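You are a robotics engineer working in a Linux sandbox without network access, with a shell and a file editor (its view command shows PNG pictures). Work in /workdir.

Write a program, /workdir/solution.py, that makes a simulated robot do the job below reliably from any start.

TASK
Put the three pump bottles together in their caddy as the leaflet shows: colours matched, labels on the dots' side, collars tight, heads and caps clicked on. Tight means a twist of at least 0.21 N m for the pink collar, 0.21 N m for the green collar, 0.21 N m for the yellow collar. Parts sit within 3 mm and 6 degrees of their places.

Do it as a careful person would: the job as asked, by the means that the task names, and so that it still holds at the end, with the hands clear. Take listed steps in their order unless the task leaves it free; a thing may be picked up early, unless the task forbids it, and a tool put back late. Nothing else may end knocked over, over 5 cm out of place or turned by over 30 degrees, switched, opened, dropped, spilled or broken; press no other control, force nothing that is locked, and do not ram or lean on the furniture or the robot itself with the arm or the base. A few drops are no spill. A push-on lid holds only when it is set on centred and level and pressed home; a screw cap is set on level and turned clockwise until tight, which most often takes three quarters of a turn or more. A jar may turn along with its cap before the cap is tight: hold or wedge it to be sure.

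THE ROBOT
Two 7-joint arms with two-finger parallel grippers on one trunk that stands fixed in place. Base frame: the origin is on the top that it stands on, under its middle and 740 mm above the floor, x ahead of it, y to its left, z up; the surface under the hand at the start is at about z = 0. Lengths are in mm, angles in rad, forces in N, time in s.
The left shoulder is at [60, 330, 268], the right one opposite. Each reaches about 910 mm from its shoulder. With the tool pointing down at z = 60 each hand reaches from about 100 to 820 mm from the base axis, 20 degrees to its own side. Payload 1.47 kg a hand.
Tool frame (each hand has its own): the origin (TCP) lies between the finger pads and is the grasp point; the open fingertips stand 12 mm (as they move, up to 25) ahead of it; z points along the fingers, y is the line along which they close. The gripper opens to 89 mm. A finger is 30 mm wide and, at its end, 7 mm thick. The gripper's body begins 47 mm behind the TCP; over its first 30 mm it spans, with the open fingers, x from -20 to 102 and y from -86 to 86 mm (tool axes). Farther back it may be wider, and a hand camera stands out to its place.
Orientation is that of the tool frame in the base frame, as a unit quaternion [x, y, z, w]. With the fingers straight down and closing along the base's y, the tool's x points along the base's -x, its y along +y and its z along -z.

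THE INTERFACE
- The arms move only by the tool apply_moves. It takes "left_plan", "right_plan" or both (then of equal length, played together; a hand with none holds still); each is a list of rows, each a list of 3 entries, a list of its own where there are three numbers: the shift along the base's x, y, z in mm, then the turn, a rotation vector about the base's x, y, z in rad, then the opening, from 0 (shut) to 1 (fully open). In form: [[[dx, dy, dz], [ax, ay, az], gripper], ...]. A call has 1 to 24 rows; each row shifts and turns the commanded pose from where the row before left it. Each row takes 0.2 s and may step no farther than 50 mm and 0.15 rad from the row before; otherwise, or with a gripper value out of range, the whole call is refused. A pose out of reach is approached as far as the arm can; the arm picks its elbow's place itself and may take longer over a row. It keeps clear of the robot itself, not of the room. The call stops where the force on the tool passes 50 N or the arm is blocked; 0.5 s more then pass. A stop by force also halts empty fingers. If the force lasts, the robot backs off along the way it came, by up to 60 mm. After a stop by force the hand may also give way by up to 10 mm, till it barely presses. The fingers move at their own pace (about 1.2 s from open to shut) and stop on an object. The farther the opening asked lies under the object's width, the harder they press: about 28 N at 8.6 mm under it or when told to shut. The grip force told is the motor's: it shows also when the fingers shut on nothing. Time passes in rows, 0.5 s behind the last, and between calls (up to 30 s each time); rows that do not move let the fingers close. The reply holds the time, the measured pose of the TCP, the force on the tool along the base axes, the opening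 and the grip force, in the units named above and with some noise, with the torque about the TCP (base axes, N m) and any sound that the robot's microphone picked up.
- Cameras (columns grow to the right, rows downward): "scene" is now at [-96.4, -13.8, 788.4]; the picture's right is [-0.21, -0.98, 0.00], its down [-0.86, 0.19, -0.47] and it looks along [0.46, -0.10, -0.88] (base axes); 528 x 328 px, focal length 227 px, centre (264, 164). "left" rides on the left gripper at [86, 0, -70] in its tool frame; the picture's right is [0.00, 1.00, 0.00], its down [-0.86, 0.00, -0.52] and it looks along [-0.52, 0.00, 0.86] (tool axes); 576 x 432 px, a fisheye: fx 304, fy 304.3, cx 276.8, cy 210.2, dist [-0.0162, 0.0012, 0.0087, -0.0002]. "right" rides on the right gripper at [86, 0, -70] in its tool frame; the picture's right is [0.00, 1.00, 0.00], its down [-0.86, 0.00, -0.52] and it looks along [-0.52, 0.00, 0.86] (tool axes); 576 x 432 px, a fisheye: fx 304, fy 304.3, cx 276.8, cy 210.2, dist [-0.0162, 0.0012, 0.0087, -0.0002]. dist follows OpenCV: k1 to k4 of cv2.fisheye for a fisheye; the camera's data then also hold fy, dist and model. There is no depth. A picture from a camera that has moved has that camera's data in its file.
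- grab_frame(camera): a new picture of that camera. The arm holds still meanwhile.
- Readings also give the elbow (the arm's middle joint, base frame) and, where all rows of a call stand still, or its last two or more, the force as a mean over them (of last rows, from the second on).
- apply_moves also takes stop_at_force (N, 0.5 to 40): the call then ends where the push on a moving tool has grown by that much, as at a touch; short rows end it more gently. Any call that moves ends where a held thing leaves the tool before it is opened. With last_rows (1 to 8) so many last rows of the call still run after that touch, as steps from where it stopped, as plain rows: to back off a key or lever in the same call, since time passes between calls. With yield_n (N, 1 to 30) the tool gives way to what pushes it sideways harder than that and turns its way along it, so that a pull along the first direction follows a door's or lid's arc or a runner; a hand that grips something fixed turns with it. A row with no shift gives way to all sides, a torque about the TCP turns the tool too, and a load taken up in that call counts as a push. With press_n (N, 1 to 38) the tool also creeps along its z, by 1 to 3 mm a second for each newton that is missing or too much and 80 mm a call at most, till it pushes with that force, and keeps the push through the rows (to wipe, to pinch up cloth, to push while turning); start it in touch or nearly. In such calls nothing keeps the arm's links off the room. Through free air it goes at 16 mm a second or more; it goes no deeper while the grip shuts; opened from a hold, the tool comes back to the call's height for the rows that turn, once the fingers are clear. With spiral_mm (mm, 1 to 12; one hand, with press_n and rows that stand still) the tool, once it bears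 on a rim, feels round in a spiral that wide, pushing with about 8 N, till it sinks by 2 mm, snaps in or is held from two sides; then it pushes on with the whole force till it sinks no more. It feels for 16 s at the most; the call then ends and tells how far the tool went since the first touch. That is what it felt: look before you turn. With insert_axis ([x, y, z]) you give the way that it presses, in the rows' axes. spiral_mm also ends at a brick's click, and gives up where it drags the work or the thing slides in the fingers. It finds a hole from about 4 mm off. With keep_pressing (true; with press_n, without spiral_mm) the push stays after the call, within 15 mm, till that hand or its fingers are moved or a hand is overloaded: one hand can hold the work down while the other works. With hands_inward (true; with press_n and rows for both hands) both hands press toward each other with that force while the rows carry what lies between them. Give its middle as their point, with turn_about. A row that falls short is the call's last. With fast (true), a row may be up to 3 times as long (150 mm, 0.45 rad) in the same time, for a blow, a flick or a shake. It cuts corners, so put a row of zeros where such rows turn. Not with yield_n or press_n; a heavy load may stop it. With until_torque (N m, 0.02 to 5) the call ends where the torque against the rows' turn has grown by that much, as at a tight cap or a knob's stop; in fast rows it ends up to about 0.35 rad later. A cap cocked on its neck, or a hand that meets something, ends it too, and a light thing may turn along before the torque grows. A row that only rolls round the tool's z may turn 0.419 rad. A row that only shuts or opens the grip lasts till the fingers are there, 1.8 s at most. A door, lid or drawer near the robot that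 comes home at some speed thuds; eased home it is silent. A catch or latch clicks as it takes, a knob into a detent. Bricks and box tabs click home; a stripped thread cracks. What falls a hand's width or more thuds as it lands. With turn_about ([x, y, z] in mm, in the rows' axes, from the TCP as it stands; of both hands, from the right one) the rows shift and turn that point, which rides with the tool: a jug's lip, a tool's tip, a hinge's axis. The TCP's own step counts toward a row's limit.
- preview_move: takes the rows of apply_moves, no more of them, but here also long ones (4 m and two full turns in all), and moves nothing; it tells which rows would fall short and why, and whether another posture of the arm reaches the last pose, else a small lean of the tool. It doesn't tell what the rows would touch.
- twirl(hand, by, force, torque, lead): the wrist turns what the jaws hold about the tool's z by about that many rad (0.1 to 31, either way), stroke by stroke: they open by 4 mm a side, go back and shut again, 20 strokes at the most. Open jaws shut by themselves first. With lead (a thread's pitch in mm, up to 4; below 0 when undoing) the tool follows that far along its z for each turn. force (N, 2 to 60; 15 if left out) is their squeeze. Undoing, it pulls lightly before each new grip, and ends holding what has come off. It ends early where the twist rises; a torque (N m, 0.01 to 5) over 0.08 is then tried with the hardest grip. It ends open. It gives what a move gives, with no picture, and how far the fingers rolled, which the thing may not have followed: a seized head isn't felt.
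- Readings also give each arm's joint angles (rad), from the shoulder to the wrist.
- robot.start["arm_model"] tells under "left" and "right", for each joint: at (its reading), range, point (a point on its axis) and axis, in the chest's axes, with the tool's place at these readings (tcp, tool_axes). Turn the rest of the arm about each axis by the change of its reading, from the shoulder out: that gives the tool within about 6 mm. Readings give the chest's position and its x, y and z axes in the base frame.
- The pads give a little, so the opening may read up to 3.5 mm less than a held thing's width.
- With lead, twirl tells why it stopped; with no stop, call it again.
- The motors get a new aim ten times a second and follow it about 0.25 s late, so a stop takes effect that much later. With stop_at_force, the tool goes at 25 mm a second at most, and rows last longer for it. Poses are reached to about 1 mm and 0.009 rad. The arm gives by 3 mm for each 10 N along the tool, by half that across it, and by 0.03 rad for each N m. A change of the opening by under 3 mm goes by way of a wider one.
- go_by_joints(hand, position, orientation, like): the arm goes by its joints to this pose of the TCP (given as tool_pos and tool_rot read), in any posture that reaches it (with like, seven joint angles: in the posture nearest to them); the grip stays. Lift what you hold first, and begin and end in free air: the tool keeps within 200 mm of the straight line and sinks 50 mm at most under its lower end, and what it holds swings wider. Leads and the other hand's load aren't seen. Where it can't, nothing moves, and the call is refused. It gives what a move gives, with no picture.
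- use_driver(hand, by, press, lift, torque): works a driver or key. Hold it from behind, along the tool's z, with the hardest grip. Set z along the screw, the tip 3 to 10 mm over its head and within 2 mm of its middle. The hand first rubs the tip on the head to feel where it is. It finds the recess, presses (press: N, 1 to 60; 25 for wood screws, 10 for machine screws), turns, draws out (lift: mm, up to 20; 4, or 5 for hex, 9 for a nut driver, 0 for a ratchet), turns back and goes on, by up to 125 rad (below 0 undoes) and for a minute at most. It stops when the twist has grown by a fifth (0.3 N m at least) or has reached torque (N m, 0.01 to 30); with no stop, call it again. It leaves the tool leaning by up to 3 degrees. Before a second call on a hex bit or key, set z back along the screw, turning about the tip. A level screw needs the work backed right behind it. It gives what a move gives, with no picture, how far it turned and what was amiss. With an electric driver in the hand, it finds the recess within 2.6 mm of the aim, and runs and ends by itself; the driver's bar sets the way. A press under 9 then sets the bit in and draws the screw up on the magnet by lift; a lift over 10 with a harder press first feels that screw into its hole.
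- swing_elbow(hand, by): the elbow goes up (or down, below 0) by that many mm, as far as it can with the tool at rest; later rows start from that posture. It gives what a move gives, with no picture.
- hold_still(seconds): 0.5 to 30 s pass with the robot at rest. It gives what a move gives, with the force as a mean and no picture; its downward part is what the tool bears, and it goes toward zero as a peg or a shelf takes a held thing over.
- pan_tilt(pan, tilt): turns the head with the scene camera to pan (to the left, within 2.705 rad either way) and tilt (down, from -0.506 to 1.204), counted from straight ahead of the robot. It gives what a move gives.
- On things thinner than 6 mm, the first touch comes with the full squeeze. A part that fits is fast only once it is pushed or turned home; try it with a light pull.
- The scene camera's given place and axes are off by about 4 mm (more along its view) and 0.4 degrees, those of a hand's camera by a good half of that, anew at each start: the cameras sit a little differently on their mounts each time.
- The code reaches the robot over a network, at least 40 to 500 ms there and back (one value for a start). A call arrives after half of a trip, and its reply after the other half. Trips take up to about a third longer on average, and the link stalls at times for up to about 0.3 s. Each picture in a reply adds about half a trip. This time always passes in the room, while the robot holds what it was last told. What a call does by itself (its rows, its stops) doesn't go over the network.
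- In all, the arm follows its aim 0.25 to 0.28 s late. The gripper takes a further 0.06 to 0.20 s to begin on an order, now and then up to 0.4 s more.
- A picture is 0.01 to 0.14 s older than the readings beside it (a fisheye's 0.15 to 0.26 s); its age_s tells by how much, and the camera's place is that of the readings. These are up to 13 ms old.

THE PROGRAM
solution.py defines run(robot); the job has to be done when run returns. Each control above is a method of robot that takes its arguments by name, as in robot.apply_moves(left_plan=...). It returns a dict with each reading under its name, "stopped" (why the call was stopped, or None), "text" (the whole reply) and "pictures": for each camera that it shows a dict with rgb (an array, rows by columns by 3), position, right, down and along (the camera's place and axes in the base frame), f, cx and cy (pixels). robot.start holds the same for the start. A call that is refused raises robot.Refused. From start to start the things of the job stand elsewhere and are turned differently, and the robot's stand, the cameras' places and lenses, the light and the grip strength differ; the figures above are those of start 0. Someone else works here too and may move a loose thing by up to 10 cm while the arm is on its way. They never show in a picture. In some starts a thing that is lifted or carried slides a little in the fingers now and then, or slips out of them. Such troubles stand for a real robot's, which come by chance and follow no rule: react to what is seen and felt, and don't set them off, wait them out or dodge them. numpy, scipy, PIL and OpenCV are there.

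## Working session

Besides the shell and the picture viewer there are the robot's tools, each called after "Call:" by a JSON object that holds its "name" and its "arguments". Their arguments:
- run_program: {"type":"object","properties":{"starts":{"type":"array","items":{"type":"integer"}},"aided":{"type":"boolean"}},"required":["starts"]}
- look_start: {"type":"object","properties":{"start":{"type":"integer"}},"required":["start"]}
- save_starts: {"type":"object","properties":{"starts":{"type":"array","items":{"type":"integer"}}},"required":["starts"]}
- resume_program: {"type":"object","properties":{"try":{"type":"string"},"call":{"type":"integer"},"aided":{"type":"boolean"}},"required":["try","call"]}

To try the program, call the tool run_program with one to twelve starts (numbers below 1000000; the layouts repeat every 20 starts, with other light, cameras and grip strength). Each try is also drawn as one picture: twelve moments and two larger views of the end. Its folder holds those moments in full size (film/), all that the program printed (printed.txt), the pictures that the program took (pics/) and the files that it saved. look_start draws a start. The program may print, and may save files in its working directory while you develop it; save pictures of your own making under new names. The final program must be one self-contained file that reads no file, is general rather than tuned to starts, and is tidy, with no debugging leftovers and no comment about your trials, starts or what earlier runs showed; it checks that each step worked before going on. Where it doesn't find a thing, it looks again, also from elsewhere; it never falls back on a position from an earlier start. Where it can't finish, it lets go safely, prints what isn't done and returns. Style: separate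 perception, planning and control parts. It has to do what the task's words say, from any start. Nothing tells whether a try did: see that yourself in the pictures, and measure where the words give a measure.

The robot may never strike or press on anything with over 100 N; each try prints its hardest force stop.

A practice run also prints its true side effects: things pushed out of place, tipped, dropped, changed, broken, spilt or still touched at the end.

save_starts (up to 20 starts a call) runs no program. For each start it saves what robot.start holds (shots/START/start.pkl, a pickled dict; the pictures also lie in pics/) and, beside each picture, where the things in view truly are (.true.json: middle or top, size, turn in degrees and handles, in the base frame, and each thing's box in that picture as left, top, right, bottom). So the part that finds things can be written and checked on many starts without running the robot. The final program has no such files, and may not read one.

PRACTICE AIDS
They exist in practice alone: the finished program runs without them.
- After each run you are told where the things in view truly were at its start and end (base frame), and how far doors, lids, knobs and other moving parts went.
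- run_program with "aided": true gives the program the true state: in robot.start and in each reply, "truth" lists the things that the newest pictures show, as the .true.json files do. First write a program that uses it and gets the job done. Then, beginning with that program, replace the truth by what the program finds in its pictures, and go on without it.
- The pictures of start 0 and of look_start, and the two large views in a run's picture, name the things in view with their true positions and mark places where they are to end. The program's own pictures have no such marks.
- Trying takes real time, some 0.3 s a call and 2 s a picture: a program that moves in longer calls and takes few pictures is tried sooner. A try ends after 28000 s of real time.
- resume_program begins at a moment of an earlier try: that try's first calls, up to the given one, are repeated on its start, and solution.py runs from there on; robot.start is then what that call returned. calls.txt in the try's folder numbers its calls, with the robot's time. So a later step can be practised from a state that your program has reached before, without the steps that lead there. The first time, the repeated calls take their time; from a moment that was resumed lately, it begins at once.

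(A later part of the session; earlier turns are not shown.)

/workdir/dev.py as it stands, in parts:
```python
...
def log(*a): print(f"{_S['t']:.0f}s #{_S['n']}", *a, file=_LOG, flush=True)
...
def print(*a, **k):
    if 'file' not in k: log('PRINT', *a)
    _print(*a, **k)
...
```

```bash
cd /workdir; sed -n '173,192p;246,285p' runs/019_start109/log.txt | cut -c1-200; awk '$1>=1375 && $1<=1420' runs/019_start109/calls.log | cut -c1-250
```

```text
1564s #811 update yellow collar q0.73 lead1.57 since0 err[-0.7 -0.1  0. ] tilt 0+0 
1564s #811 grasp yellow collar right tilt22>23 open45 
1582s #819 pick w30.5 err[-1.1  0.3  0.4] tilt 0+0 
1588s #822 fit_hold v183 d[-0.8  0.1 -3.7] [ 0.  -1.4 -0. ] err[-1.8 -0.5 -0. ] tilt 1+0 
1602s #833 update yellow collar q0.85 lead1.54 since184 err[-0.9  0.1 -0. ] tilt 0+0 
1602s #833 grasp yellow collar right tilt0>seat open45 
1621s #843 pick w30.1 err[-1.1  0.2 -0.3] tilt 0+0 
1629s #847 fit_hold v187 d[-0.5 -0.   0.3] [-0.   0.2  0. ] err[-0.9 -0.2 -0.2] tilt 0+0 
1632s #850 fit_hold v188 d[-0.1  0.   0.3] [-0.   0.2  0. ] err[-0.3 -0.8 -0.5] tilt 0+0 
1632s #850   follow caddy q0.30 d[0. 0.] err[-1.3 -0.8 -0.1] tilt 0+0 yaw-0
1632s #850 SETBACK the caddy is no longer where it was
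1640s #854 fit_hold v189 d[-0.3 -0.   0.1] [ 0.   0.1 -0. ] err[-0.5 -1.2 -0.4] tilt 0+0 
1646s #857   feel 3.0 touch h-95.5 off [-0.3 -0.3] 
1732s #916 find_set err[169.5  38.6  -0. ] tilt 0+0 yaw+1 
1746s #924 update yellow collar q0.82 lead1.52 since190 err[-1.1  0.1  0. ] tilt 0+0 
1746s #924 grasp yellow collar left tilt8>8 open45 (18s cpu)
1794s #937 pick w30.8 err[-1.  -0.1 -0.4] tilt 0+0 
1796s #940 fit_hold v209 d[-0.6 -0.   0.2] [0.  0.1 0. ] err[-0.9 -0.6 -0.1] tilt 0+0 
1824s #956 update yellow collar q0.89 lead1.48 since210 err[-1.4 -0.3  0. ] tilt 0+0 
1824s #956 grasp yellow collar left tilt8>8 open45 (17s cpu)

2809s #1357 still_there pink head False err[ 5.1 12.9 12.5] tilt 0+14 yaw-15 
2809s #1357 update pink head q0.74 lead1.35 since262 err[-1.4  0.3 -0.5] tilt 0+0 yaw-2 
2809s #1357 grasp pink head left tilt0>seat open31 
2832s #1369 fit_hold v265 d[-0.5 -0.  -0.1] [-0.  -0.4 -1.3] err[-1.3  0.4 -0.6] tilt 0+0 yaw-0 
2832s #1369 pick w16.8 err[-1.3  0.4 -0.6] tilt 0+0 yaw-0 
2839s #1372 fit_hold v266 d[0.1 0.1 0.1] [-0.1 -0.1 -0. ] err[-0.8  0.6 -1. ] tilt 0+0 yaw+0 
2839s #1372   follow caddy q0.47 d[ -2.  -12.1] err[167.5  26.5  -0. ] tilt 0+0 yaw+1
2839s #1372   follow pink bottle q0.00 d[0. 0.] err[169.6  25.5   0.2] tilt 0+0 yaw+1
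2839s #1372   follow pink pump q0.00 d[0. 0.] err[168.9  25.8   0.6] tilt 0+0
2853s #1381   feel 4.0 free h2.6 off [-1.1  0.3] 
2855s #1382   feel 12.0 free h-4.9 off [0.9 0.4] 
2856s #1383   feel 12.0 free h-4.0 off [-0.4 -0.8] 
2857s #1384   feel 15.600000000000001 free h-5.8 off [0.2 1.1] 
2858s #1385   feel 20.4 free h-6.6 off [ 0.3 -0.4] 
2862s #1388 fit_hold v267 d[-0.1  0.   0.1] [-0.  -0.4  0.2] err[-0.7  0.6 -0.6] tilt 1-1 yaw+0 
2862s #1388   follow caddy q0.62 d[ 1.  -4.8] err[168.5  21.7  -0. ] tilt 0+0 yaw+1
2862s #1388   follow pink bottle q0.00 d[0. 0.] err[169.3  20.9   0.2] tilt 0+0 yaw+1
2862s #1388   follow pink pump q0.00 d[0. 0.] err[168.6  21.2   0.6] tilt 0+0
2871s #1393   feel 4.0 free h1.2 off [ 0.2 -0.4] 
2873s #1394   feel 12.0 free h-4.0 off [ 0.5 -0.1] 
2874s #1395   feel 12.0 free h-4.2 off [-0.7  0.1] 
2875s #1396   feel 15.600000000000001 free h-4.9 off [0.7 0.4] 
2876s #1397   feel 20.4 free h-6.8 off [0.1 0.2] 
2879s #1400 fit_hold v268 d[-0.1 -0.   0.1] [ 0.  -0.1 -0.2] err[-0.6  0.3 -0.6] tilt 1-1 yaw+1 
2879s #1400   follow caddy q0.60 d[ 1.6 -0.6] err[170.1  21.1  -0. ] tilt 0+0 yaw-0
2879s #1400   follow pink bottle q0.00 d[0. 0.] err[169.7  20.5   0.2] tilt 0+0 yaw-0
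2879s #1400   follow pink pump q0.00 d[0. 0.] err[169.   20.8   0.6] tilt 0+0
2888s #1406   feel 4.0 free h2.1 off [0.1 0.1] 
2890s #1407   feel 12.0 free h-4.1 off [0.2 0. ] 
2891s #1408   feel 12.0 free h-4.0 off [0.2 0. ] 
2892s #1409   feel 15.600000000000001 free h-5.3 off [-0.8  0.7] 
2894s #1410   feel 20.4 free h-6.9 off [ 0.8 -0.7] 
2895s #1411 SETBACK it does not go on
2898s #1412 TRUTH MOVE pink pump [405.0, -71.0, 82.0] -85.0 0 -> [408.0, -73.0, 84.0] -86.0 3
2898s #1412 TRUTH MOVE pink collar [404.0, -71.0, 112.0] 168.0 0 -> [409.0, -73.0, 113.0] 167.0 3
2898s #1412 SETBACK the left hand did not arrive (None)
2899s #1413 SETBACK the left hand did not arrive (stopped in row 1 (left hand): the force on the tool passed its limit at 56 N (the readings are from after the stop); the commanded pose is n
2902s #1415 TRUTH MOVE pink pump [406.0, -71.0, 83.0] -86.0 2 -> [407.0, -68.0, 84.0] -86.0 4
2902s #1415 TRUTH MOVE pink collar [407.0, -71.0, 113.0] 168.0 2 -> [407.0, -67.0, 114.0] 168.0 4
1375 2843.8 apply l 2x[ 0.9 -0.  -0.7]  [574.4, -45.0, 176.3] y-0.15 t0.01 F [-0.7, -0.2, 0.1] M [-0.02, -0.02, -0.02] w 16.8   held [-2.8  0.4 22.3] 1
1376 2845.0 apply l 2x[ 0.7 -0.4  0.6]  [575.8, -45.9, 177.7] y-0.15 t0.01 F [0.1, 0.0, -0.2] M [0.02, 0.02, 0.0] w 16.8   held [-2.4  0.2 21.7] 1
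1377 2846.3 apply l 2x[-0.4  0.3 -0.4]  [575.7, -45.9, 177.6] y-0.15 t0.01 F [0.7, 0.2, -0.6] M [0.0, 0.01, 0.03] w 16.8   held [-2.5  0.2 22.6] 1
1378 2847.5 apply l 2x[-0.3  0.3 -0.4]  [575.5, -45.0, 176.6] y-0.16 t0.01 F [-0.4, 0.6, 0.2] M [-0.01, 0.01, 0.01] w 16.8   held [-2.6  0.4 22.6] 1
1379 2848.7 apply l 2x[-0.1 -0.4  0.4]  [574.3, -45.0, 177.4] y-0.15 t0.01 F [-0.1, 0.5, -0.4] M [-0.02, 0.01, -0.02] w 16.8   held [-2.8  0.4 22.4] 1
1380 2850.0 apply l 2x[ 0.8 -0.4 -0.2]  [575.8, -46.3, 177.2] y-0.15 t0.01 F [-0.9, -1.1, 0.5] M [0.04, 0.01, -0.01] w 16.8   held [-2.3  0.6 22.2] 1
1381 2852.6 apply l 9x[-0.5  0.8 -8.4] {'stop_at_force': 4.0} [574.2, -45.2, 169.3] y-0.15 t0.01 F [-0.3, 0.7, -0.1] M [-0.03, -0.02, 0.01] w 16.8   held [-3.1 -0.2 22.3] 0
1382 2854.8 apply l 7x[ 1.1 -0.3 -6.7] {'stop_at_force': 12.0} [576.2, -45.1, 161.8] y-0.15 t0.01 F [0.2, 0.0, -0.2] M [-0.03, -0.01, 0.02] w 16.8   held [-2.9  0.5 21.8] 1
1383 2856.0 apply l 2x[-0.9 -0.4  0.8] {'stop_at_force': 12.0} [574.9, -46.3, 162.7] y-0.15 t0.01 F [1.0, 0.4, -0.7] M [0.01, -0.02, 0.02] w 16.8   held [-3.3 -0.2 21.7] 1
1384 2857.3 apply l 2x[ 0.4  0.8 -1.3] {'stop_at_force': 15.600000000000001} [575.5, -44.4, 160.9] y-0.15 t0.01 F [0.3, -0.3, -0.5] M [0.0, -0.01, -0.01] w 16.8   held [-2.7 -0.1 21.9] 0
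1385 2858.5 apply l 2x[-0.2 -1.1 -1.1] {'stop_at_force': 20.4} [575.6, -45.9, 160.1] y-0.15 t0.01 F [-0.1, 0.3, 0.4] M [0.01, -0.03, 0.02] w 16.8   held [-2.6  0.2 22.1] 1
1386 2860.4 apply l 1x[ 0.   0.  33.2]  [575.5, -46.7, 192.7] y-0.15 t0.01 F [-0.6, -0.1, -0.4] M [0.04, 0.0, 0.02] w 16.8   held [-2.7  0.  21.7] 1
1387 2862.3 apply l 1x[0. 0. 0.]  [575.6, -45.3, 194.2] y-0.15 t0.01 F [0.3, 1.2, -0.1] M [0.0, 0.01, 0.01] w 16.8   held [-2.7 -0.3 22.2] 1
1389 2863.9 apply l 1x[-0.6 -4.8  0. ]  [575.1, -50.8, 193.0] y-0.16 t0.01 F [0.1, -0.6, -0.7] M [-0.03, 0.01, -0.02] w 16.8   held [-3.1  0.3 22. ] 1
1390 2865.5 apply l 4x[ -0.1   0.7 -15.8] {'stop_at_force': 4.0} [575.1, -49.5, 177.3] y-0.16 t0.02 F [-0.4, 0.2, -0.1] M [-0.03, 0.0, -0.04] w 16.8   held [-2.4 -0.2 22.3] 1
1391 2866.8 apply l 2x[-0.1 -0.6 -0.1]  [574.1, -50.3, 177.7] y-0.16 t0.02 F [0.2, -0.5, 1.2] M [0.0, 0.0, -0.02] w 16.8   held [-3.4 -0.2 22.6] 1
1392 2868.0 apply l 2x[ 0.7  0.1 -0.4]  [575.0, -50.0, 177.5] y-0.15 t0.01 F [0.2, 0.1, 0.1] M [-0.01, 0.02, 0.0] w 16.8   held [-3.1  0.5 22.5] 1
1393 2870.7 apply l 9x[ 0.  -0.1 -8.6] {'stop_at_force': 4.0} [575.2, -50.5, 168.0] y-0.16 t0.02 F [0.2, -0.3, 0.1] M [-0.01, -0.01, -0.01] w 16.8   held [-3.2 -0.  22. ] 1
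1394 2872.7 apply l 6x[-0.2  0.4 -5.3] {'stop_at_force': 12.0} [575.5, -50.2, 162.8] y-0.16 t0.02 F [-0.2, -0.4, 0.1] M [0.03, -0.01, 0.0] w 16.8   held [-2.8  0.6 21.8] 1
1395 2873.7 apply l 1x[-0.5  0.1 -0.1] {'stop_at_force': 12.0} [574.3, -50.0, 162.6] y-0.16 t0.02 F [0.0, 1.4, -1.1] M [0.03, 0.03, -0.02] w 16.8   held [-3.   0.5 21.6] 1
1396 2875.0 apply l 2x[ 0.7 -0.1 -1.1] {'stop_at_force': 15.600000000000001} [575.7, -49.7, 161.9] y-0.16 t0.01 F [0.9, 0.3, -1.0] M [-0.02, -0.04, -0.01] w 16.8   held [-2.4  0.3 21.9] 0
1397 2876.4 apply l 3x[-0.7 -0.4 -2. ] {'stop_at_force': 20.4} [575.1, -49.9, 160.0] y-0.16 t0.02 F [-0.2, 0.1, -0.4] M [-0.01, 0.01, -0.02] w 16.8   held [-2.2  0.3 22. ] 1
1398 2877.6 apply l 1x[ 0.   0.  33.2]  [575.6, -49.4, 192.8] y-0.16 t0.01 F [1.3, 1.2, 0.4] M [0.02, -0.04, 0.0] w 16.8   held [-2.8 -0.1 21.8] 1
1399 2878.7 apply l 1x[0. 0. 0.]  [575.8, -49.4, 192.0] y-0.16 t0.02 F [-0.5, 0.4, 0.3] M [0.02, -0.02, -0.04] w 16.8   held [-2.6 -0.2 22. ] 1
1401 2880.3 apply l 1x[-0.5 -0.9  0. ]  [575.7, -50.8, 191.8] y-0.18 t0.02 F [0.6, -0.7, -0.3] M [0.0, 0.0, -0.04] w 16.8   held [-2.6  0.3 21.8] 1
1402 2881.7 apply l 3x[ -0.4   0.5 -14.8] {'stop_at_force': 4.0} [574.5, -50.9, 177.9] y-0.18 t0.02 F [-0.3, 0.0, -0.3] M [-0.01, 0.02, 0.0] w 16.8   held [-2.8  0.4 21.9] 1
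1403 2882.9 apply l 2x[ 0.8  0.6 -0.9]  [575.2, -49.6, 176.8] y-0.18 t0.02 F [0.7, 0.5, 0.2] M [0.0, 0.01, -0.03] w 16.8   held [-3.2  0.1 21.8] 1
1404 2884.2 apply l 2x[ 0.1 -0.5  0.2]  [575.5, -50.7, 177.9] y-0.19 t0.02 F [0.4, -0.6, 0.1] M [-0.02, -0.06, -0.02] w 16.8   held [-2.9  0.2 21.9] 1
1405 2885.4 apply l 2x[-0.2  0.3 -0.6]  [575.4, -50.5, 176.9] y-0.18 t0.02 F [-0.4, 0.2, -0.5] M [0.01, 0.02, 0.02] w 16.8   held [-3.1 -0.1 21.8] 1
1406 2888.0 apply l 9x[-0.1  0.2 -8.2] {'stop_at_force': 4.0} [575.4, -50.2, 168.7] y-0.18 t0.02 F [0.0, 0.4, -0.2] M [0.01, -0.05, 0.0] w 16.8   held [-3.1 -0.3 21.6] 1
1407 2890.3 apply l 7x[-0.1 -0.1 -6.2] {'stop_at_force': 12.0} [575.5, -50.3, 162.5] y-0.18 t0.02 F [0.4, -0.2, 0.2] M [0.02, 0.0, 0.01] w 16.8   held [-3.  -0.2 21.5] 1
1408 2891.3 apply l 1x[-0.2 -0.   0. ] {'stop_at_force': 12.0} [575.5, -50.3, 162.6] y-0.18 t0.02 F [-0.2, 0.2, -0.1] M [-0.04, 0.02, 0.02] w 16.8   held [-3.  -0.2 21.6] 1
1409 2892.5 apply l 2x[-0.2 -0.  -1.3] {'stop_at_force': 15.600000000000001} [574.5, -49.6, 161.3] y-0.18 t0.01 F [0.0, 0.1, 0.2] M [-0.02, -0.01, 0.02] w 16.8   held [-2.7  0.2 22.3] 1
1410 2893.8 apply l 2x[ 0.8 -0.7 -1.6] {'stop_at_force': 20.4} [576.1, -51.0, 159.7] y-0.18 t0.02 F [0.4, 0.1, -0.6] M [-0.01, -0.01, -0.03] w 16.8   held [-2.3  0.3 21.7] 1
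1411 2894.8 apply l 1x[ 0.   0.  33.2]  [574.4, -50.8, 190.7] y-0.18 t0.02 F [-1.1, 0.0, -0.6] M [0.02, -0.04, -0.06] w 16.8   held [-3.1  0.2 21.6] 1
1412 2897.9 apply l 11x[-182.9  -39.4  -62.8]  [393.1, -94.2, 147.5] y-0.17 t0.01 F [-8.3, 4.2, 29.2] M [0.47, -0.02, 0.18] w 16.8   held [-3.2 -0.3 21.5] 1
1413 2899.4 apply l 1x[ -0.6   1.4 -27.4]  [394.3, -96.8, 147.3] y-0.17 t0.00 F [0.2, -0.2, 1.0] M [0.04, 0.01, -0.01] w 16.8 {'stopped': 'stopped in row 1 (left hand): the force on the tool passed its limit at 56 N (the readings are from after the s
1414 2900.6 apply l 24x[   0.     0.  -117.1] {'stop_at_force': 4.0} [394.5, -96.7, 147.4] y-0.17 t0.00 F [0.2, 0.6, 1.5] M [0.02, -0.02, -0.01] w 16.8 {'stopped': 'stopped in row 2 (left hand): FORCE', 'stops so far': '1, the hardest at 56 N'} [1.08
1415 2902.0 apply l 1x[0. 0. 0.]  [394.1, -97.9, 148.7] y-0.17 t0.00 F [-1.1, -3.0, 2.2] M [-0.01, -0.01, 0.0] w 30.3 {'stops so far': '1, the hardest at 56 N'}  held [ 15.6 -40.8 137.8] 90
1416 2903.3 apply l 2x[ 0.3  1.4 38.7]  [394.6, -94.4, 185.5] y-0.17 t0.00 F [0.2, 0.2, 0.4] M [-0.02, 0.0, 0.02] w 30.9 {'stops so far': '1, the hardest at 56 N'}  
1417 2906.2 apply l 10x[ -0.2   0.5 160.3]  [395.1, -94.9, 346.1] y-0.17 t0.00 F [0.2, 0.1, -0.5] M [0.03, -0.01, 0.01] w 30.9 {'stops so far': '1, the hardest at 56 N'}  
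1418 2909.0 go_by l   [497.5, 300.6, 363.6] y1.12 t0.02 F [-0.9, -0.3, 0.4] M [-0.01, 0.01, -0.02] w 30.9 {'stops so far': '1, the hardest at 56 N'} [0.18, -0.13, -0.11, 1.8, 0.01, 1.47, -1.96] 
1419 2911.8 go_by l   [301.2, 560.2, 345.1] y-3.88 t0.00 F [-0.4, -0.4, -0.6] M [-0.03, 0.01, 0.0] w 30.9 {'stops so far': '1, the hardest at 56 N'} [-0.69, -0.49, -0.06, 2.16, -0.03, 1.47, -1.48] 
1420 2913.6 go_by r   [438.2, -356.6, 347.8] y-2.38 t0.01 F [0.2, 0.2, 0.0] M [-0.02, 0.04, -0.01] w 89.0 {'stops so far': '1, the hardest at 56 N'} [-0.07, -0.33, 0.0, 2.03, -0.01, 1.44, -0.83] 
```

```bash
cd /workdir; grep "yellow bottle" runs/019_start114/log.txt | cut -c1-150 | head -40; echo; awk '{split($2,a,"#"); if (a[2]>=500 && a[2]<=690) print}' runs/019_start116/log.txt | cut -c1-170
```

```text
281s #179 update yellow bottle q0.77 lead0.98 since0 err[0.4 0.5 0.1] tilt 90-0 (3s cpu)
281s #179 grasp yellow bottle left tilt15>15 open60 
323s #203 update yellow bottle q0.86 lead0.88 since42 err[ 0.4  1.3 -0.1] tilt 90+0 
323s #203 grasp yellow bottle left tilt0>0 open60 
349s #224 update yellow bottle q0.87 lead0.87 since46 err[ 0.4  0.6 -0.1] tilt 90+0 
349s #224 grasp yellow bottle left tilt0>0 open60 
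376s #245 update yellow bottle q0.85 lead0.87 since50 err[ 0.6  1.  -0.1] tilt 90+0 
376s #245 grasp yellow bottle left tilt0>0 open60 
404s #267 update yellow bottle q0.86 lead0.91 since54 err[ 0.6  1.2 -0.1] tilt 90+0 
404s #267 grasp yellow bottle left tilt0>0 open60 
430s #288 update yellow bottle q0.85 lead0.91 since58 err[ 0.1  1.2 -0.1] tilt 90+0 
430s #288 grasp yellow bottle left tilt0>0 open60 
458s #311 update yellow bottle q0.85 lead0.96 since62 err[ 0.7  0.7 -0.1] tilt 90-0 
458s #311 grasp yellow bottle left tilt0>0 open60 
485s #332 update yellow bottle q0.84 lead0.90 since66 err[ 0.3  0.5 -0.1] tilt 90+0 
485s #332 grasp yellow bottle left tilt0>0 open60 
508s #348 install yellow bottle seated=False err[0.2 0.  0.3] tilt 90-0
513s #354 update yellow bottle q0.87 lead0.90 since70 err[ 0.4  0.6 -0.1] tilt 90+0 
513s #354 grasp yellow bottle left tilt0>0 open60 
540s #376 update yellow bottle q0.85 lead0.92 since74 err[ 0.1  1.1 -0.1] tilt 90+0 
540s #376 grasp yellow bottle left tilt0>0 open60 
568s #398 update yellow bottle q0.86 lead0.91 since78 err[ 0.3  1.3 -0. ] tilt 90+0 
568s #398 grasp yellow bottle left tilt0>0 open60 
596s #421 update yellow bottle q0.86 lead0.95 since82 err[ 0.6  0.9 -0.1] tilt 90-0 
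596s #421 grasp yellow bottle left tilt0>0 open60 
623s #443 update yellow bottle q0.83 lead0.95 since86 err[ 0.3  1.4 -0.1] tilt 90+0 
623s #443 grasp yellow bottle left tilt0>0 open60 
650s #465 update yellow bottle q0.83 lead0.94 since90 err[ 0.4  0.6 -0.1] tilt 90+0 
650s #465 grasp yellow bottle left tilt0>0 open60 
677s #486 update yellow bottle q0.85 lead0.93 since94 err[ 0.6  1.1 -0.1] tilt 90+0 
677s #486 grasp yellow bottle left tilt0>0 open60 
708s #509 update yellow bottle q0.88 lead0.79 since98 err[-0.2  1.  -0. ] tilt 90+0 
708s #509 grasp yellow bottle left tilt0>0 open60 
733s #526 install yellow bottle seated=False err[0.3 0.9 0.7] tilt 90+0
1477s #910 PRINT Not done: the yellow bottle: an earlier step is not done.

1039s #503 fit_hold v90 d[-0.   0.1  0.2] [ 0.  -0.4  0. ] err[-1.  -0.7  0.4] tilt 0+0 yaw+1 
1041s #506 fit_hold v91 d[-0.2 -0.   0.2] [ 0.  -0.4  0. ] err[-1.  -0.6 -0. ] tilt 1+0 yaw+1 
1041s #506   follow caddy q0.41 d[ 1.6 -0.3] err[ 0.4 -0.6 -1. ] tilt 0+0 yaw+0
1041s #506   follow pink bottle q0.80 d[-0.4 -0.3] err[-1.3 -0.6 -0.7] tilt 0+0 yaw+0
1041s #506   follow pink pump q0.61 d[0.7 0.1] err[-0.6 -0.8 -0.3] tilt 0+0
1047s #510   feel 4.0 touch h6.0 off [0.7 0.9] 
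1048s #511 TRUTH MOVE pink bottle [284.0, -113.0, 63.0] -23.0 0 -> [283.0, -114.0, 67.0] -23.0 0
1048s #511 TRUTH MOVE pink pump [285.0, -114.0, 83.0] -97.0 0 -> [284.0, -114.0, 86.0] -97.0 0
1048s #511 TRUTH MOVE pink collar [284.0, -113.0, 113.0] -154.0 0 -> [283.0, -114.0, 116.0] -154.0 0
1056s #518 TRUTH MOVE pink bottle [283.0, -114.0, 67.0] -23.0 1 -> [284.0, -114.0, 63.0] -23.0 0
1056s #518 TRUTH MOVE pink pump [284.0, -115.0, 86.0] -97.0 1 -> [284.0, -114.0, 83.0] -97.0 0
1056s #518 TRUTH MOVE pink collar [283.0, -115.0, 116.0] -154.0 1 -> [284.0, -114.0, 113.0] -154.0 0
1056s #518   feel 4.0 touch h6.0 off [0.8 0.7] 
1056s #519 TRUTH MOVE pink bottle [284.0, -114.0, 63.0] -23.0 0 -> [283.0, -115.0, 66.0] -23.0 1
1062s #524 TRUTH MOVE pink pump [284.0, -114.0, 86.0] -97.0 1 -> [285.0, -114.0, 83.0] -97.0 1
1062s #524   feel 4.0 touch h6.1 off [ 0.7 -0.5] 
1063s #525 TRUTH MOVE pink bottle [284.0, -114.0, 63.0] -23.0 1 -> [283.0, -114.0, 66.0] -23.0 0
1063s #525 TRUTH MOVE pink pump [285.0, -114.0, 83.0] -97.0 1 -> [284.0, -114.0, 86.0] -97.0 0
1063s #525 TRUTH MOVE pink collar [284.0, -114.0, 113.0] -154.0 0 -> [283.0, -114.0, 116.0] -154.0 0
1067s #528   feel 4.0 touch h6.1 off [0.2 0.6] 
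1068s #529 TRUTH MOVE pink pump [285.0, -114.0, 83.0] -97.0 0 -> [285.0, -115.0, 86.0] -97.0 0
1068s #529 TRUTH MOVE pink collar [284.0, -114.0, 113.0] -154.0 0 -> [284.0, -115.0, 116.0] -154.0 0
1070s #531 TRUTH MOVE pink pump [283.0, -114.0, 86.0] -97.0 0 -> [284.0, -114.0, 83.0] -97.0 0
1070s #531   feel 4.0 touch h6.1 off [0.7 0. ] 
1071s #532 TRUTH MOVE pink bottle [283.0, -113.0, 63.0] -23.0 0 -> [283.0, -114.0, 66.0] -23.0 1
1071s #532 TRUTH MOVE pink pump [284.0, -114.0, 83.0] -97.0 0 -> [283.0, -114.0, 86.0] -97.0 1
1071s #532 TRUTH MOVE pink collar [283.0, -114.0, 113.0] -154.0 0 -> [282.0, -114.0, 116.0] -154.0 1
1072s #533 TRUTH MOVE pink bottle [283.0, -114.0, 66.0] -23.0 1 -> [283.0, -114.0, 87.0] -23.0 1
1072s #533 TRUTH MOVE pink pump [283.0, -114.0, 86.0] -97.0 1 -> [283.0, -114.0, 106.0] -97.0 1
1072s #533 TRUTH MOVE pink collar [282.0, -114.0, 116.0] -154.0 1 -> [282.0, -114.0, 136.0] -154.0 1
1074s #534 TRUTH MOVE pink bottle [283.0, -114.0, 87.0] -23.0 1 -> [248.0, -198.0, 40.0] -23.0 116
1074s #534 TRUTH MOVE pink pump [283.0, -114.0, 106.0] -97.0 1 -> [242.0, -214.0, 31.0] 34.0 116
1074s #534 TRUTH MOVE pink collar [282.0, -114.0, 136.0] -154.0 1 -> [231.0, -239.0, 18.0] 130.0 116
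1074s #536 fit_hold v92 d[-0.1  0.   0.2] [ 0.  -0.4  0.1] err[-0.4 -1.  -0.4] tilt 1-0 yaw+0 
1076s #539 fit_hold v93 d[0.4 0.  0.1] [ 0.  -0.3  0.1] err[-0.4 -0.5 -0.4] tilt 1-0 yaw+1 
1076s #539   follow caddy q0.60 d[-0.6  0.1] err[-0.2 -0.5 -0.9] tilt 0+0 yaw+0
1076s #539   follow pink bottle q0.00 d[0. 0.] err[34.1 83.7 22.3] tilt 116-116
1076s #539   follow pink pump q0.08 d[0. 0.] err[40.9 99.3 50.7] tilt 116-116
1085s #546   feel 4.0 free h2.1 off [-0.4  1.1] 
1088s #547   feel 12.0 free h-5.1 off [-0.1  0.1] 
1088s #548   feel 12.0 free h-5.9 off [-0.4 -0.5] 
1089s #549   feel 15.600000000000001 free h-6.4 off [0.1 0.6] 
1090s #550   feel 20.4 free h-7.6 off [ 0.  -0.5] 
1094s #554 fit_hold v94 d[-0.6  0.   0.1] [ 0.  -0.4  0. ] err[-0.6 -1.1 -0.9] tilt 1-0 yaw+0 
1096s #557 fit_hold v95 d[0.3 0.  0. ] [-0.  -0.3  0.1] err[-0.1 -0.1 -0.6] tilt 1+0 yaw+0 
1096s #557   follow caddy q0.58 d[ 0.3 -0. ] err[ 0.  -0.5 -0.9] tilt 0+0 yaw+0
1096s #557   follow pink bottle q0.00 d[0. 0.] err[34.4 83.5 22.3] tilt 116-116
1096s #557   follow pink pump q0.07 d[0. 0.] err[41.1 99.2 50.8] tilt 116-116
1107s #566   feel 4.0 free h0.8 off [ 0.3 -2.4] 
1109s #567   feel 12.0 free h-5.8 off [-0.2  1.3] 
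1110s #568   feel 12.0 free h-4.5 off [-0.3 -0.5] 
1111s #569   feel 15.600000000000001 free h-6.3 off [-0.3  0.8] 
1112s #570   feel 20.4 free h-7.7 off [ 0.2 -0.9] 
1113s #571 SETBACK it does not go on
1121s #575 fit_hold v96 d[-2.5 -0.   0.1] [ 0.   0.2 -0.1] err[-3.4 -0.8 -2.7] tilt 2-2 yaw-0 
1126s #578   feel 3.0 touch h-139.2 off [ 1.1 -0.7] 
1133s #586 still_there pink head False err[-3.7 -0.2 -3.2] tilt 0+0 yaw-0 
1133s #586 update pink head q0.86 lead1.40 since97 err[-0.7  0.3 -0.5] tilt 0+0 yaw-1 
1133s #586 grasp pink head right tilt0>seat open31 
1147s #597 fit_hold v100 d[-0.6 -0.   0.2] [-0.  -0.2 -1.1] err[-0.7 -0.1 -0.6] tilt 0+0 yaw+1 
1147s #597 pick w16.9 err[-0.7 -0.1 -0.6] tilt 0+0 yaw+1 
1154s #601 fit_hold v101 d[-0.   0.1  0.2] [ 0.  -0.3  0. ] err[-1.3 -0.  -0.7] tilt 0+1 yaw+1 
1156s #604 fit_hold v102 d[ 0.2 -0.1  0.1] [ 0.1 -0.3 -0.2] err[-1.1 -0.2 -0.7] tilt 0+1 yaw+1 
1156s #604   follow caddy q0.63 d[-0.3  0.1] err[-0.2 -0.4 -0.9] tilt 0+0 yaw+0
1156s #604   follow pink bottle q0.04 d[0. 0.] err[34.1 83.5 22.5] tilt 116-116
1156s #604   follow pink pump q0.10 d[0. 0.] err[40.9 99.2 50.9] tilt 116-116
1162s #608   feel 4.0 free h1.3 off [ 0.7 -0.7] 
1164s #609   feel 12.0 free h-5.1 off [0.2 0.2] 
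1165s #610   feel 12.0 free h-6.2 off [-0.1 -0. ] 
1166s #611   feel 15.600000000000001 free h-6.1 off [ 0. -0.] 
1166s #612   feel 20.4 free h-7.3 off [-1.1  0.2] 
1170s #616 fit_hold v103 d[-0.3  0.1  0.1] [-0.  -0.3  0. ] err[-1.2 -0.1 -0. ] tilt 1-1 yaw+1 
1172s #619 fit_hold v104 d[0.2 0.  0. ] [ 0.1 -0.2 -0.1] err[-0.4  0.1 -0.7] tilt 1-0 yaw+1 
1172s #619   follow caddy q0.63 d[ 0.2 -0. ] err[ 0.  -0.4 -0.9] tilt 0+0 yaw+0
1172s #619   follow pink bottle q0.04 d[0. 0.] err[34.4 83.6 22.5] tilt 116-116
1172s #619   follow pink pump q0.07 d[0. 0.] err[41.1 99.3 50.9] tilt 116-116
1178s #624   feel 4.0 free h0.6 off [ 0.1 -0.4] 
1180s #625   feel 12.0 free h-4.0 off [0.3 0.9] 
1181s #626   feel 12.0 free h-5.3 off [0.1 0.2] 
1182s #627   feel 15.600000000000001 free h-6.4 off [0.3 0.4] 
1183s #628   feel 20.4 free h-7.7 off [ 0.2 -0.9] 
1186s #632 fit_hold v105 d[-0.2  0.1  0.1] [-0.1 -0.2  0.2] err[-0.3 -0.3 -0.1] tilt 1-1 yaw+1 
1188s #635 fit_hold v106 d[ 0.1 -0.1  0. ] [ 0.1 -0.2 -0.1] err[-1.3  0.2 -0.4] tilt 1-0 yaw+1 
1188s #635   follow caddy q0.63 d[-0.3  0. ] err[-0.3 -0.4 -0.9] tilt 0+0 yaw+0
1188s #635   follow pink bottle q0.03 d[0. 0.] err[34.1 83.7 22.5] tilt 116-116
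1188s #635   follow pink pump q0.10 d[0. 0.] err[40.9 99.3 50.9] tilt 116-116
1199s #644   feel 4.0 free h1.1 off [ 2.  -0.8] 
1201s #645   feel 12.0 free h-5.4 off [-0.6 -0.2] 
1202s #646   feel 12.0 free h-5.1 off [-0.2 -0.2] 
1203s #647   feel 15.600000000000001 free h-6.4 off [-0.2 -0. ] 
1204s #648   feel 20.4 free h-7.5 off [1.2 0.9] 
1205s #649 SETBACK it does not go on
1214s #652 SETBACK it slipped out of the fingers
1217s #653 TRUTH MOVE pink pump head [574.0, -418.0, 102.0] -75.0 9 -> [572.0, -418.0, 382.0] -75.0 7
1221s #654 TRUTH MOVE pink pump head [572.0, -418.0, 382.0] -75.0 7 -> [509.0, -448.0, 383.0] 113.0 7
1222s #655 TRUTH MOVE pink pump head [509.0, -448.0, 383.0] 113.0 7 -> [583.0, -474.0, 68.0] 151.0 55
1222s #655 HEARD thud
1223s #656 TRUTH MOVE pink pump head [583.0, -474.0, 68.0] 151.0 55 -> [730.0, -683.0, 11.0] 103.0 90
1223s #656 HEARD thud
1225s #660 update pink head q0.64 lead0.03 since107 err[-4.9  2.2  8.4] tilt 90-65 
1233s #666 still_there pink head False err[-4.9  2.2  8.4] tilt 90-65 
1233s #666 update pink head q0.89 lead0.00 since109 err[-0.4  1.6 -0. ] tilt 90-0 
1240s #672 update pink head q0.89 lead0.00 since109 err[-0.2  1.   0.2] tilt 90+0 
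1246s #678 update pink head q0.90 lead0.00 since109 err[-0.1  0.9  0.2] tilt 90+0 
1252s #684 update pink head q0.90 lead0.00 since109 err[ 0.2 -0.5  0.4] tilt 90+0 
1252s #684 grasp NONE 
1252s #684 SETBACK there is no way to take it
1257s #685 SETBACK the arm fell short
1258s #686 SETBACK the arm fell short
1259s #687 SETBACK the arm fell short
1259s #687 look NO LOOK 
1259s #687 update pink head q0.91 lead0.00 since109 err[-0.1  0.1  0.5] tilt 90-0 
```

```bash
cd /workdir; python3 - <<'E'
import glob,re,collections
D=collections.defaultdict(list)
for f in sorted(glob.glob('runs/01[3-9]_*/log.txt')):
    kind=None; seq=[]
    for l in open(f):
        m=re.search(r'grasp (\w+) (\w+) (\w+) tilt\d+>(\w+)',l)
        if m:
            if seq: D[kind].append((f[5:17],' '.join(seq)))
            kind=m[2] if m[4]=='seat' else None; seq=[]
        m=re.search(r'feel ([\d.]+) (\w+) h([-\d.]+).*?(snap)?\s*$',l)
        if m and kind and float(m[3])>-50: seq.append(f'{float(m[1]):.0f}{m[2][0]}{m[3]}{"S" if m[4] else ""}')
    if seq: D[kind].append((f[5:17],' '.join(seq)))
for k in ('bottle','pump','collar','head','cap'):
    print(k,len(D[k])); print('; '.join(s[:70] for f,s in D[k]))
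E
```

```text
bottle 39
6f-0.3; 6t-0.7; 6t-0.4; 6t0.6; 6t0.1; 6t0.8; 6t0.8; 6t0.6; 6t0.3; 6t0.8; 6f1.0; 6t1.2; 6t0.7; 6t0.2; 6t0.8; 6t0.7; 6t0.7; 6t28.9 6t0.2; 6t29.6 6t1.3; 6t0.9; 6t0.7; 6t0.8; 6t29.0 6t0.4; 6t0.6; 6t0.4; 6t28.7 6t0.2; 6t2.2; 6t0.3; 6t0.3; 6t0.5; 6t1.0; 6t0.8; 6t29.4 6f0.6; 6t-0.3; 6t0.1; 6f0.0; 6t0.9; 6t0.7; 6t0.4
pump 43
4t0.1; 4t-0.3; 4t-0.6; 4f0.4; 4t-0.1; 4t0.7; 4t-0.4; 4t0.4; 4t0.6; 4t0.2; 4t0.8; 4t0.9; 4t0.5; 4t0.1; 4t0.1; 4t1.9; 4t0.3; 4t0.6; 3t1.5; 4t0.6; 4t0.2; 3t-0.2; 4f0.5; 3t0.6; 3t0.1; 4t0.1; 4t-0.2; 4t0.3; 4t0.1; 4t-0.3; 4t0.1; 4t0.4; 4t25.3; 4t0.0; 4t0.3; 4t0.2; 4t0.6; 4t-0.1; 4t0.2; 4t-0.1; 4t0.3; 4t-0.1; 4t0.3
collar 34
5t8.9; 5t9.9; 5t8.9; 5f9.0; 5t13.2 5f9.2; 5t9.1; 5f8.8; 5t9.1; 5t10.8; 5t8.7; 5t9.2; 5t13.2 5t9.1; 5f9.2; 5t13.6 5t9.5; 5t9.5; 5t12.7 5t9.6; 5f9.2; 5t9.2; 5f9.0; 5t9.0; 5t9.1; 5t14.0 5f8.9; 5t8.9; 5t11.2; 5t13.9 5t8.8; 5t9.2; 5t9.7; 5t9.2; 5t9.2; 5t12.9 5t8.8; 5f8.5; 5f9.1; 5t9.0; 5t13.7 5t9.3
head 30
4t5.4 12f-0.6S; 4t4.7 12f-1.9S; 4t5.8 12f-0.4S; 4t6.1 12f-0.2S; 4t6.0 12f0.0S; 4t5.8 12f0.9S; 4t5.1 12f0.9 12f-1.5S; 4t5.9 12f-0.1S; 4t6.4 12f0.4S; 4t6.2 12f0.2S; 4t6.3 12f0.1S; 4f2.6 12f-4.9 12f-4.0 16f-5.8 20f-6.6 4f1.2 12f-4.0 12f-4.2 16f-4.9 20; 4t6.4 12f0.3S; 4t6.1 12f-0.4S; 4t4.7 12f-1.2S; 4t5.5 12f-0.6S; 4t6.3 12f1.1S; 4t5.9 12f-0.5S; 4t5.6 12f-0.2S; 4t5.7 12f0.6S; 4t5.2 12f-0.6S; 4t5.7 12f0.4S; 4t5.7 12f-0.4S; 4t6.0 4t6.0 4t6.1 4t6.1 4t6.1 4f2.1 12f-5.1 12f-5.9 16f-6.4 20f-7.6 4f; 4f1.3 12f-5.1 12f-6.2 16f-6.1 20f-7.3 4f0.6 12f-4.0 12f-5.3 16f-6.4 20; 4f3.8 12f-2.0S; 4t5.1 12f-0.1S; 4t6.0 12f-0.4S; 4t5.1 12f-1.0S; 4t5.7 12f0.4S
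cap 34
6t3.3 6f-0.4 15f-1.9S; 6f-0.0 15f-1.0S; 6t4.0 6f0.4 15f-0.4S; 6f0.5 15f-0.6S; 6t3.2 6t0.1 15f-0.1 15f-1.1S; 6t3.8 6t0.8 15f-1.2S; 6t0.7 15f-0.7S; 6f0.3 15f-0.9S; 6t1.0 15f-0.7S; 6t4.1 6t0.6 15f-0.3S; 6t4.4 6f0.4 15f-2.4S; 6f-0.4 15f-1.4S; 6t0.5 15f-0.0 15f-0.9S; 6f-0.4 15f-1.4S; 6t1.1 15f-0.2S; 6t3.2 6f-0.5 15f-1.8S; 6f0.5 15f-0.6S; 6t3.7 6t4.8 6t27.8 6f1.1 15f-0.3S; 6f0.2 15f-0.8S; 6f-0.7 15f-1.0 15f-1.6S; 6t25.8 6t25.9 6t25.8 6t25.9 6t25.8 6t24.3 6t24.0 6t24.2 6t24.2 6t24.1 ; 6t25.7 6t25.8 6t25.7 6t25.7 6t25.7 6t26.1 6t26.1 6t25.7 6t26.1 6t26.2 ; 6t25.6 6t26.0 6t25.8 6t25.5 6t25.8 6t25.4 6t25.5 6t25.3 6t25.5 6t25.6 ; 6t26.6 6t26.2 6t26.4 6t26.5 6t26.5 6t26.1 6t25.8 6t26.2 6t26.1 6t26.2 ; 6t25.3 6t25.5 6t25.6 6t25.6 6t25.4 6t25.8 6t25.6 6t25.7 6t25.6 6t25.6 ; 6t26.7 6t26.8 6t26.6 6t26.5 6t26.6 6t26.2 6t26.0 6t26.2 6t26.3 6t26.3 ; 6t25.9 6t25.7 6t25.5 6t25.7 6t25.9 6t25.8 6t25.8 6t25.7 6t25.7 6t25.6 ; 6t26.5 6t26.9 6t26.7 6t26.5 6t26.4 6t26.4 6t26.3 6t26.3 6t26.6 6t26.2 ; 6t26.1 6t26.2 6t26.1 6t26.2 6t26.2 6t25.4 6t25.3 6t25.4 6t25.4 6t25.7 ; 6t26.0 6t25.8 6t25.7 6t25.7 6t26.4 6t50.6 6t46.8 6t54.0 6t26.1 6t26.5 ; 6t55.0 6t55.3 6t54.8 6t55.1 6t54.7; 6t1.1 15f0.0 15f-0.5S; 6t1.0 15f0.5 15t-0.3S; 6t3.9 6t4.0 6t3.8 6t4.4 6t4.2 6f0.2 15f-0.9S
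```

```bash
cd /workdir; awk '$1>=590 && $1<=598 || $1>=648 && $1<=657' runs/019_start116/calls.log | cut -c1-260; awk '$1>=190 && $1<=201' runs/019_start116/calls.log | cut -c1-330; grep -h "out of reach" runs/019_start118/calls.log | cut -c1-400
```

```text
591 1140.8 apply r 2x[-0.9  0.3  0.4]  [581.8, -417.7, 68.7] y-2.87 t0.00 F [0.0, -0.1, -0.9] M [0.0, -0.01, 0.02] w 30.8   
592 1143.0 apply r 8x[  0.2   0.3 -38.2] {'stop_at_force': 7.0} [581.6, -416.4, 31.9] y-2.86 t0.00 F [-0.3, -0.2, -0.6] M [0.03, 0.03, 0.02] w 30.8   
593 1144.0 apply r 2x[ 0.4 -1.  -3.9]  [581.2, -417.6, 27.8] y-2.86 t0.00 F [-0.8, 0.6, 0.4] M [0.01, 0.0, -0.01] w 30.8   
594 1145.4 apply r 1x[0. 0. 0.]  [581.1, -417.6, 27.7] y-2.86 t0.00 F [0.0, 0.3, 0.0] M [0.0, -0.03, 0.0] w 16.9   
595 1146.2 apply r 1x[ 0.  0. 35.]  [580.7, -417.5, 61.6] y-2.86 t0.00 F [-0.4, 0.7, -0.3] M [0.01, -0.03, 0.02] w 16.9   held [-2.8 -0.3 20.6] 0
596 1147.0 apply r 1x[0. 0. 0.]  [581.1, -417.6, 61.8] y-2.86 t0.00 F [0.3, -0.2, 0.4] M [0.0, 0.01, -0.02] w 16.9   held [-3.2 -0.5 19.8] 0
598 1151.8 apply r 20x[-296.9  303.2  128.9]  [284.1, -117.1, 192.6] y-1.73 t0.00 F [0.1, 0.1, -0.7] M [-0.01, 0.04, -0.01] w 16.9   held [-3.  -0.6 20.6] 0
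648 1204.3 apply r 2x[ 0.2  0.  -1.5] {'stop_at_force': 20.4} [284.8, -114.2, 157.4] y-1.73 t0.03 F [0.0, -0.3, 0.8] M [0.0, 0.03, 0.0] w 16.9   held [-2.6 -0.5 20.3] 2
649 1205.1 apply r 1x[ 0.   0.  35.2]  [284.7, -115.5, 192.6] y-1.73 t0.03 F [1.5, 0.2, 0.0] M [-0.02, 0.01, 0.0] w 16.9   held [-2.3 -0.4 20.5] 2
650 1209.2 apply r 17x[ 296.5 -302.3  -64.6]  [580.9, -418.1, 127.4] y-2.89 t0.03 F [0.0, 0.4, -0.1] M [0.01, 0.02, 0.04] w 0.3   held [ -5.8  -0.7 -37.8] 9
651 1212.6 apply r 3x[  0.3   0.3 -64. ] {'stop_at_force': 10.0} [581.4, -417.3, 64.4] y-2.89 t0.04 F [0.4, 0.2, -0.8] M [-0.03, 0.01, 0.01] w 0.3   held [ -5.9  -0.9 -37.9] 9
652 1213.8 apply r 3x[0. 0. 0.]  [581.5, -417.4, 64.6] y-2.89 t0.04 F [-0.9, -0.3, 0.1] M [-0.04, -0.01, 0.02] w 0.3   held [ -6.   -1.1 -37.7] 9
653 1217.1 apply r 13x[ -4.6  -0.3 279.8]  [577.7, -417.5, 343.8] y-2.89 t0.01 F [-0.3, 0.1, 0.4] M [0.04, 0.01, -0.02] w 0.0   
654 1221.1 go_by r   [503.9, -449.7, 345.2] y0.40 t0.00 F [0.3, -0.7, 1.3] M [0.02, -0.01, 0.0] w 0.0  [-0.08, -0.06, -0.18, 1.78, -0.01, 1.43, 2.49] 
655 1222.1 apply r 2x[  0.7   0.2 -55.8]  [504.2, -449.1, 289.3] y0.39 t0.00 F [-0.1, 0.4, -0.1] M [-0.02, 0.02, -0.01] w 50.8 {'heard': 'thud'}  
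656 1222.9 apply r 1x[0. 0. 0.]  [504.4, -449.4, 289.7] y0.39 t0.00 F [0.0, 0.0, -0.5] M [0.0, 0.03, 0.0] w 88.3 {'heard': 'thud'}  
190 287.7 go_by l   [336.9, -133.4, 344.9] y1.17 t0.00 F [-0.2, 0.4, -0.1] M [0.0, 0.01, 0.01] w 59.6  [0.96, 0.23, 0.08, 1.42, -0.02, 1.49, -0.92] 
191 290.4 apply l 7x[  59.9  -98.  -194.1]  [395.9, -231.8, 152.3] y1.18 t0.01 F [0.5, 0.4, 0.1] M [-0.02, 0.01, 0.0] w 88.9   
192 291.2 apply l 1x[0. 0. 0.]  [395.8, -231.7, 152.1] y1.18 t0.01 F [0.5, -0.1, -0.1] M [0.02, 0.0, 0.0] w 88.9   
194 298.9 apply l 11x[-58.8  97.7 193.5] {'stop_at_force': 15.0} [397.2, -231.0, 316.9] y1.18 t0.00 F [0.2, 0.1, -0.2] M [0.04, -0.01, 0.02] w 88.9 {'left hand out of reach, approached as far as the arm can': 'row 7 (row 7: the arm is stretched; short by 30.0 mm and 0.0 rad)'}  
195 300.0 apply l 6x[-58.9  97.8  28.7] {'stop_at_force': 15.0} [397.0, -230.2, 318.3] y1.18 t0.01 F [-0.5, 0.2, -0.5] M [0.03, -0.01, -0.02] w 88.9 {'left hand out of reach, approached as far as the arm can': 'row 2 (row 2: the arm is stretched; short by 25.0 mm and 0.0 rad)'}  
196 301.0 apply l 6x[-58.7  97.   27.3] {'stop_at_force': 15.0} [396.3, -229.0, 322.0] y1.18 t0.01 F [-0.2, 0.3, 0.2] M [0.01, -0.02, 0.02] w 88.9 {'left hand out of reach, approached as far as the arm can': 'row 2 (row 2: the arm is stretched; short by 25.0 mm and 0.0 rad)'}  
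197 306.3 apply l 6x[-58.   95.8  23.6] {'stop_at_force': 15.0} [396.2, -228.8, 322.8] y1.18 t0.01 F [0.3, -0.3, 0.0] M [0.0, 0.02, 0.0] w 88.9 {'left hand out of reach, approached as far as the arm can': 'row 2 (row 2: the arm is stretched; short by 21.0 mm and 0.0 rad)'}  
198 307.4 apply l 6x[-57.9  95.6  22.8] {'stop_at_force': 15.0} [395.0, -227.6, 326.7] y1.19 t0.01 F [-0.6, -0.1, -0.3] M [-0.02, 0.0, 0.06] w 88.9 {'left hand out of reach, approached as far as the arm can': 'row 2 (row 2: the arm is stretched; short by 19.0 mm and 0.0 rad)'}  
199 308.5 apply l 6x[-57.1  94.1  18.9] {'stop_at_force': 15.0} [394.7, -227.4, 328.8] y1.19 t0.01 F [0.1, 0.2, 0.7] M [0.02, -0.02, -0.01] w 88.9 {'left hand out of reach, approached as far as the arm can': 'row 2 (row 2: the arm is stretched; short by 17.0 mm and 0.0 rad)'}  
200 309.6 apply l 6x[-56.8  93.9  16.8] {'stop_at_force': 15.0} [395.1, -226.2, 330.5] y1.19 t0.01 F [0.1, -0.2, 0.3] M [-0.02, 0.0, -0.02] w 88.9 {'left hand out of reach, approached as far as the arm can': 'row 2 (row 2: the arm is stretched; short by 16.0 mm and 0.0 rad)'}  
201 315.9 apply l 4x[-56.5  93.1  15.1]  [338.5, -132.3, 344.8] y1.18 t0.01 F [0.4, 0.0, -0.3] M [-0.02, 0.0, -0.01] w 88.9   
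344 598.3 apply l 22x[-227.2 -172.5  129.6]  [166.5, -161.7, 252.4] y-2.47 t0.01 F [-0.5, -0.2, -0.7] M [-0.01, 0.02, 0.03] w 30.3 {'left hand out of reach, approached as far as the arm can': 'row 19 (row 19: the arm would meet the other arm; short by 5.0 mm and 0.0 rad)'}  held [ 0.   0.5 19.4] 1
```

```bash
cd /workdir; awk '{split($2,a,"#"); if (a[2]>=690) print}' runs/019_start116/log.txt | grep -v "follow\|fit_hold\|feel 6\|pink head" | grep -n "yellow head\|yellow pump head\|green cap\|TURNED" | cut -c1-170 | head -50
```

```text
16:1437s #844 still_there yellow head False err[-0.8 -0.3 -0.5] tilt 0+0 yaw-8 
24:1508s #893 still_there yellow head False err[-2.4 17.9  8.8] tilt 0+5 yaw+132 
25:1508s #893 update yellow head q0.88 lead1.15 since173 err[-0.8 -0.2 -0.5] tilt 0+0 yaw-7 
26:1508s #893 grasp yellow head right tilt15>15 open32 
28:1558s #922 update yellow head q0.81 lead1.50 since177 err[-0.8  0.2 -0.5] tilt 0+0 yaw-0 
29:1558s #922 grasp yellow head left tilt0>seat open31 
33:1598s #953 still_there yellow head False err[-9.6 11.4 -8.4] tilt 0+0 yaw+1 
34:1598s #953 update yellow head q0.86 lead1.52 since184 err[-1.  -0.7 -0.5] tilt 0+0 yaw-1 
35:1598s #953 grasp yellow head right tilt0>seat open31 
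39:1646s #987 seat_offset yellow head [ 0.4  0.2 -3. ] err[-0.9 -0.1 -1.6] tilt 1-1 yaw+0 
40:1646s #987 install yellow head seated=True err[-0.9 -0.1 -1.6] tilt 1-1 yaw+0
61:1951s #1242 update green cap q0.78 lead0.47 since0 err[-1.6 -0.6 -0.1] tilt 0+0 
62:1951s #1242 grasp green cap left tilt0>seat open53 
67:1975s #1254 update green cap q0.79 lead0.53 since0 err[-1.5 -0.6 -0.2] tilt 0+0 
68:1975s #1254 grasp green cap right tilt0>seat open53 
74:2002s #1267 update green cap q0.79 lead0.44 since0 err[-1.5 -0.5 -0.2] tilt 0+0 
75:2002s #1267 grasp green cap left tilt0>seat open53 
77:2024s #1281 update green cap q0.81 lead0.07 since0 err[-1.1 -0.2 -2.1] tilt 0+0 
78:2024s #1281 grasp green cap right tilt0>seat open53 
82:2076s #1315 seat_offset green cap [-3.6  0.8 -0. ] err[-0.8 -1.5  0.2] tilt 0+0 
83:2079s #1318 seat_offset green cap [-7.9  3.2 -0. ] err[ 0.8 -2.9  2.7] tilt 0+0 
84:2083s #1321 seat_offset green cap [-24.4   3.2  -0.2] err[-1.2 -4.4 10.7] tilt 0+0 
85:2083s #1321 PRINT The green cap is fast, but does not look right.
86:2083s #1321 install green cap seated=True err[-1.2 -4.4 10.7] tilt 0+0
102:2384s #1552 TRUTH MOVE yellow pump head [421.0, -176.0, 145.0] -24.0 1 -> [421.0, -175.0, 145.0] -21.0 9
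140:3368s #2375 TRUTH MOVE yellow pump head [422.0, -176.0, 144.0] 0.0 3 -> [422.0, -175.0, 145.0] 3.0 9
152:3704s #2656 TRUTH MOVE yellow pump head [422.0, -176.0, 144.0] 1.0 3 -> [423.0, -175.0, 145.0] 11.0 9
158:3786s #2718 TRUTH MOVE yellow pump head [422.0, -176.0, 144.0] 7.0 4 -> [423.0, -176.0, 143.0] 8.0 14
159:3787s #2719 TRUTH MOVE yellow pump head [423.0, -176.0, 143.0] 8.0 14 -> [423.0, -176.0, 144.0] 8.0 8
160:3794s #2725 TRUTH MOVE yellow pump head [423.0, -176.0, 144.0] 8.0 7 -> [423.0, -176.0, 143.0] 8.0 13
162:3806s #2736 TRUTH MOVE yellow pump head [419.0, -174.0, 145.0] 6.0 6 -> [423.0, -176.0, 144.0] 5.0 4
163:3812s #2742 TRUTH MOVE yellow pump head [423.0, -176.0, 144.0] 5.0 4 -> [422.0, -175.0, 144.0] 6.0 14
164:3813s #2743 TRUTH MOVE yellow pump head [422.0, -175.0, 144.0] 6.0 14 -> [423.0, -176.0, 144.0] 6.0 8
165:3834s #2762 TRUTH MOVE yellow pump head [422.0, -176.0, 144.0] 1.0 7 -> [419.0, -175.0, 144.0] 2.0 7
167:3840s #2768 TRUTH MOVE yellow pump head [419.0, -175.0, 144.0] 0.0 6 -> [422.0, -176.0, 144.0] 0.0 4
175:3856s #2777 TRUTH MOVE yellow pump head [422.0, -175.0, 145.0] 8.0 9 -> [423.0, -184.0, 145.0] 9.0 14
182:3865s #2778 TRUTH MOVE yellow pump head [423.0, -184.0, 145.0] 9.0 14 -> [422.0, -176.0, 144.0] 9.0 9
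```

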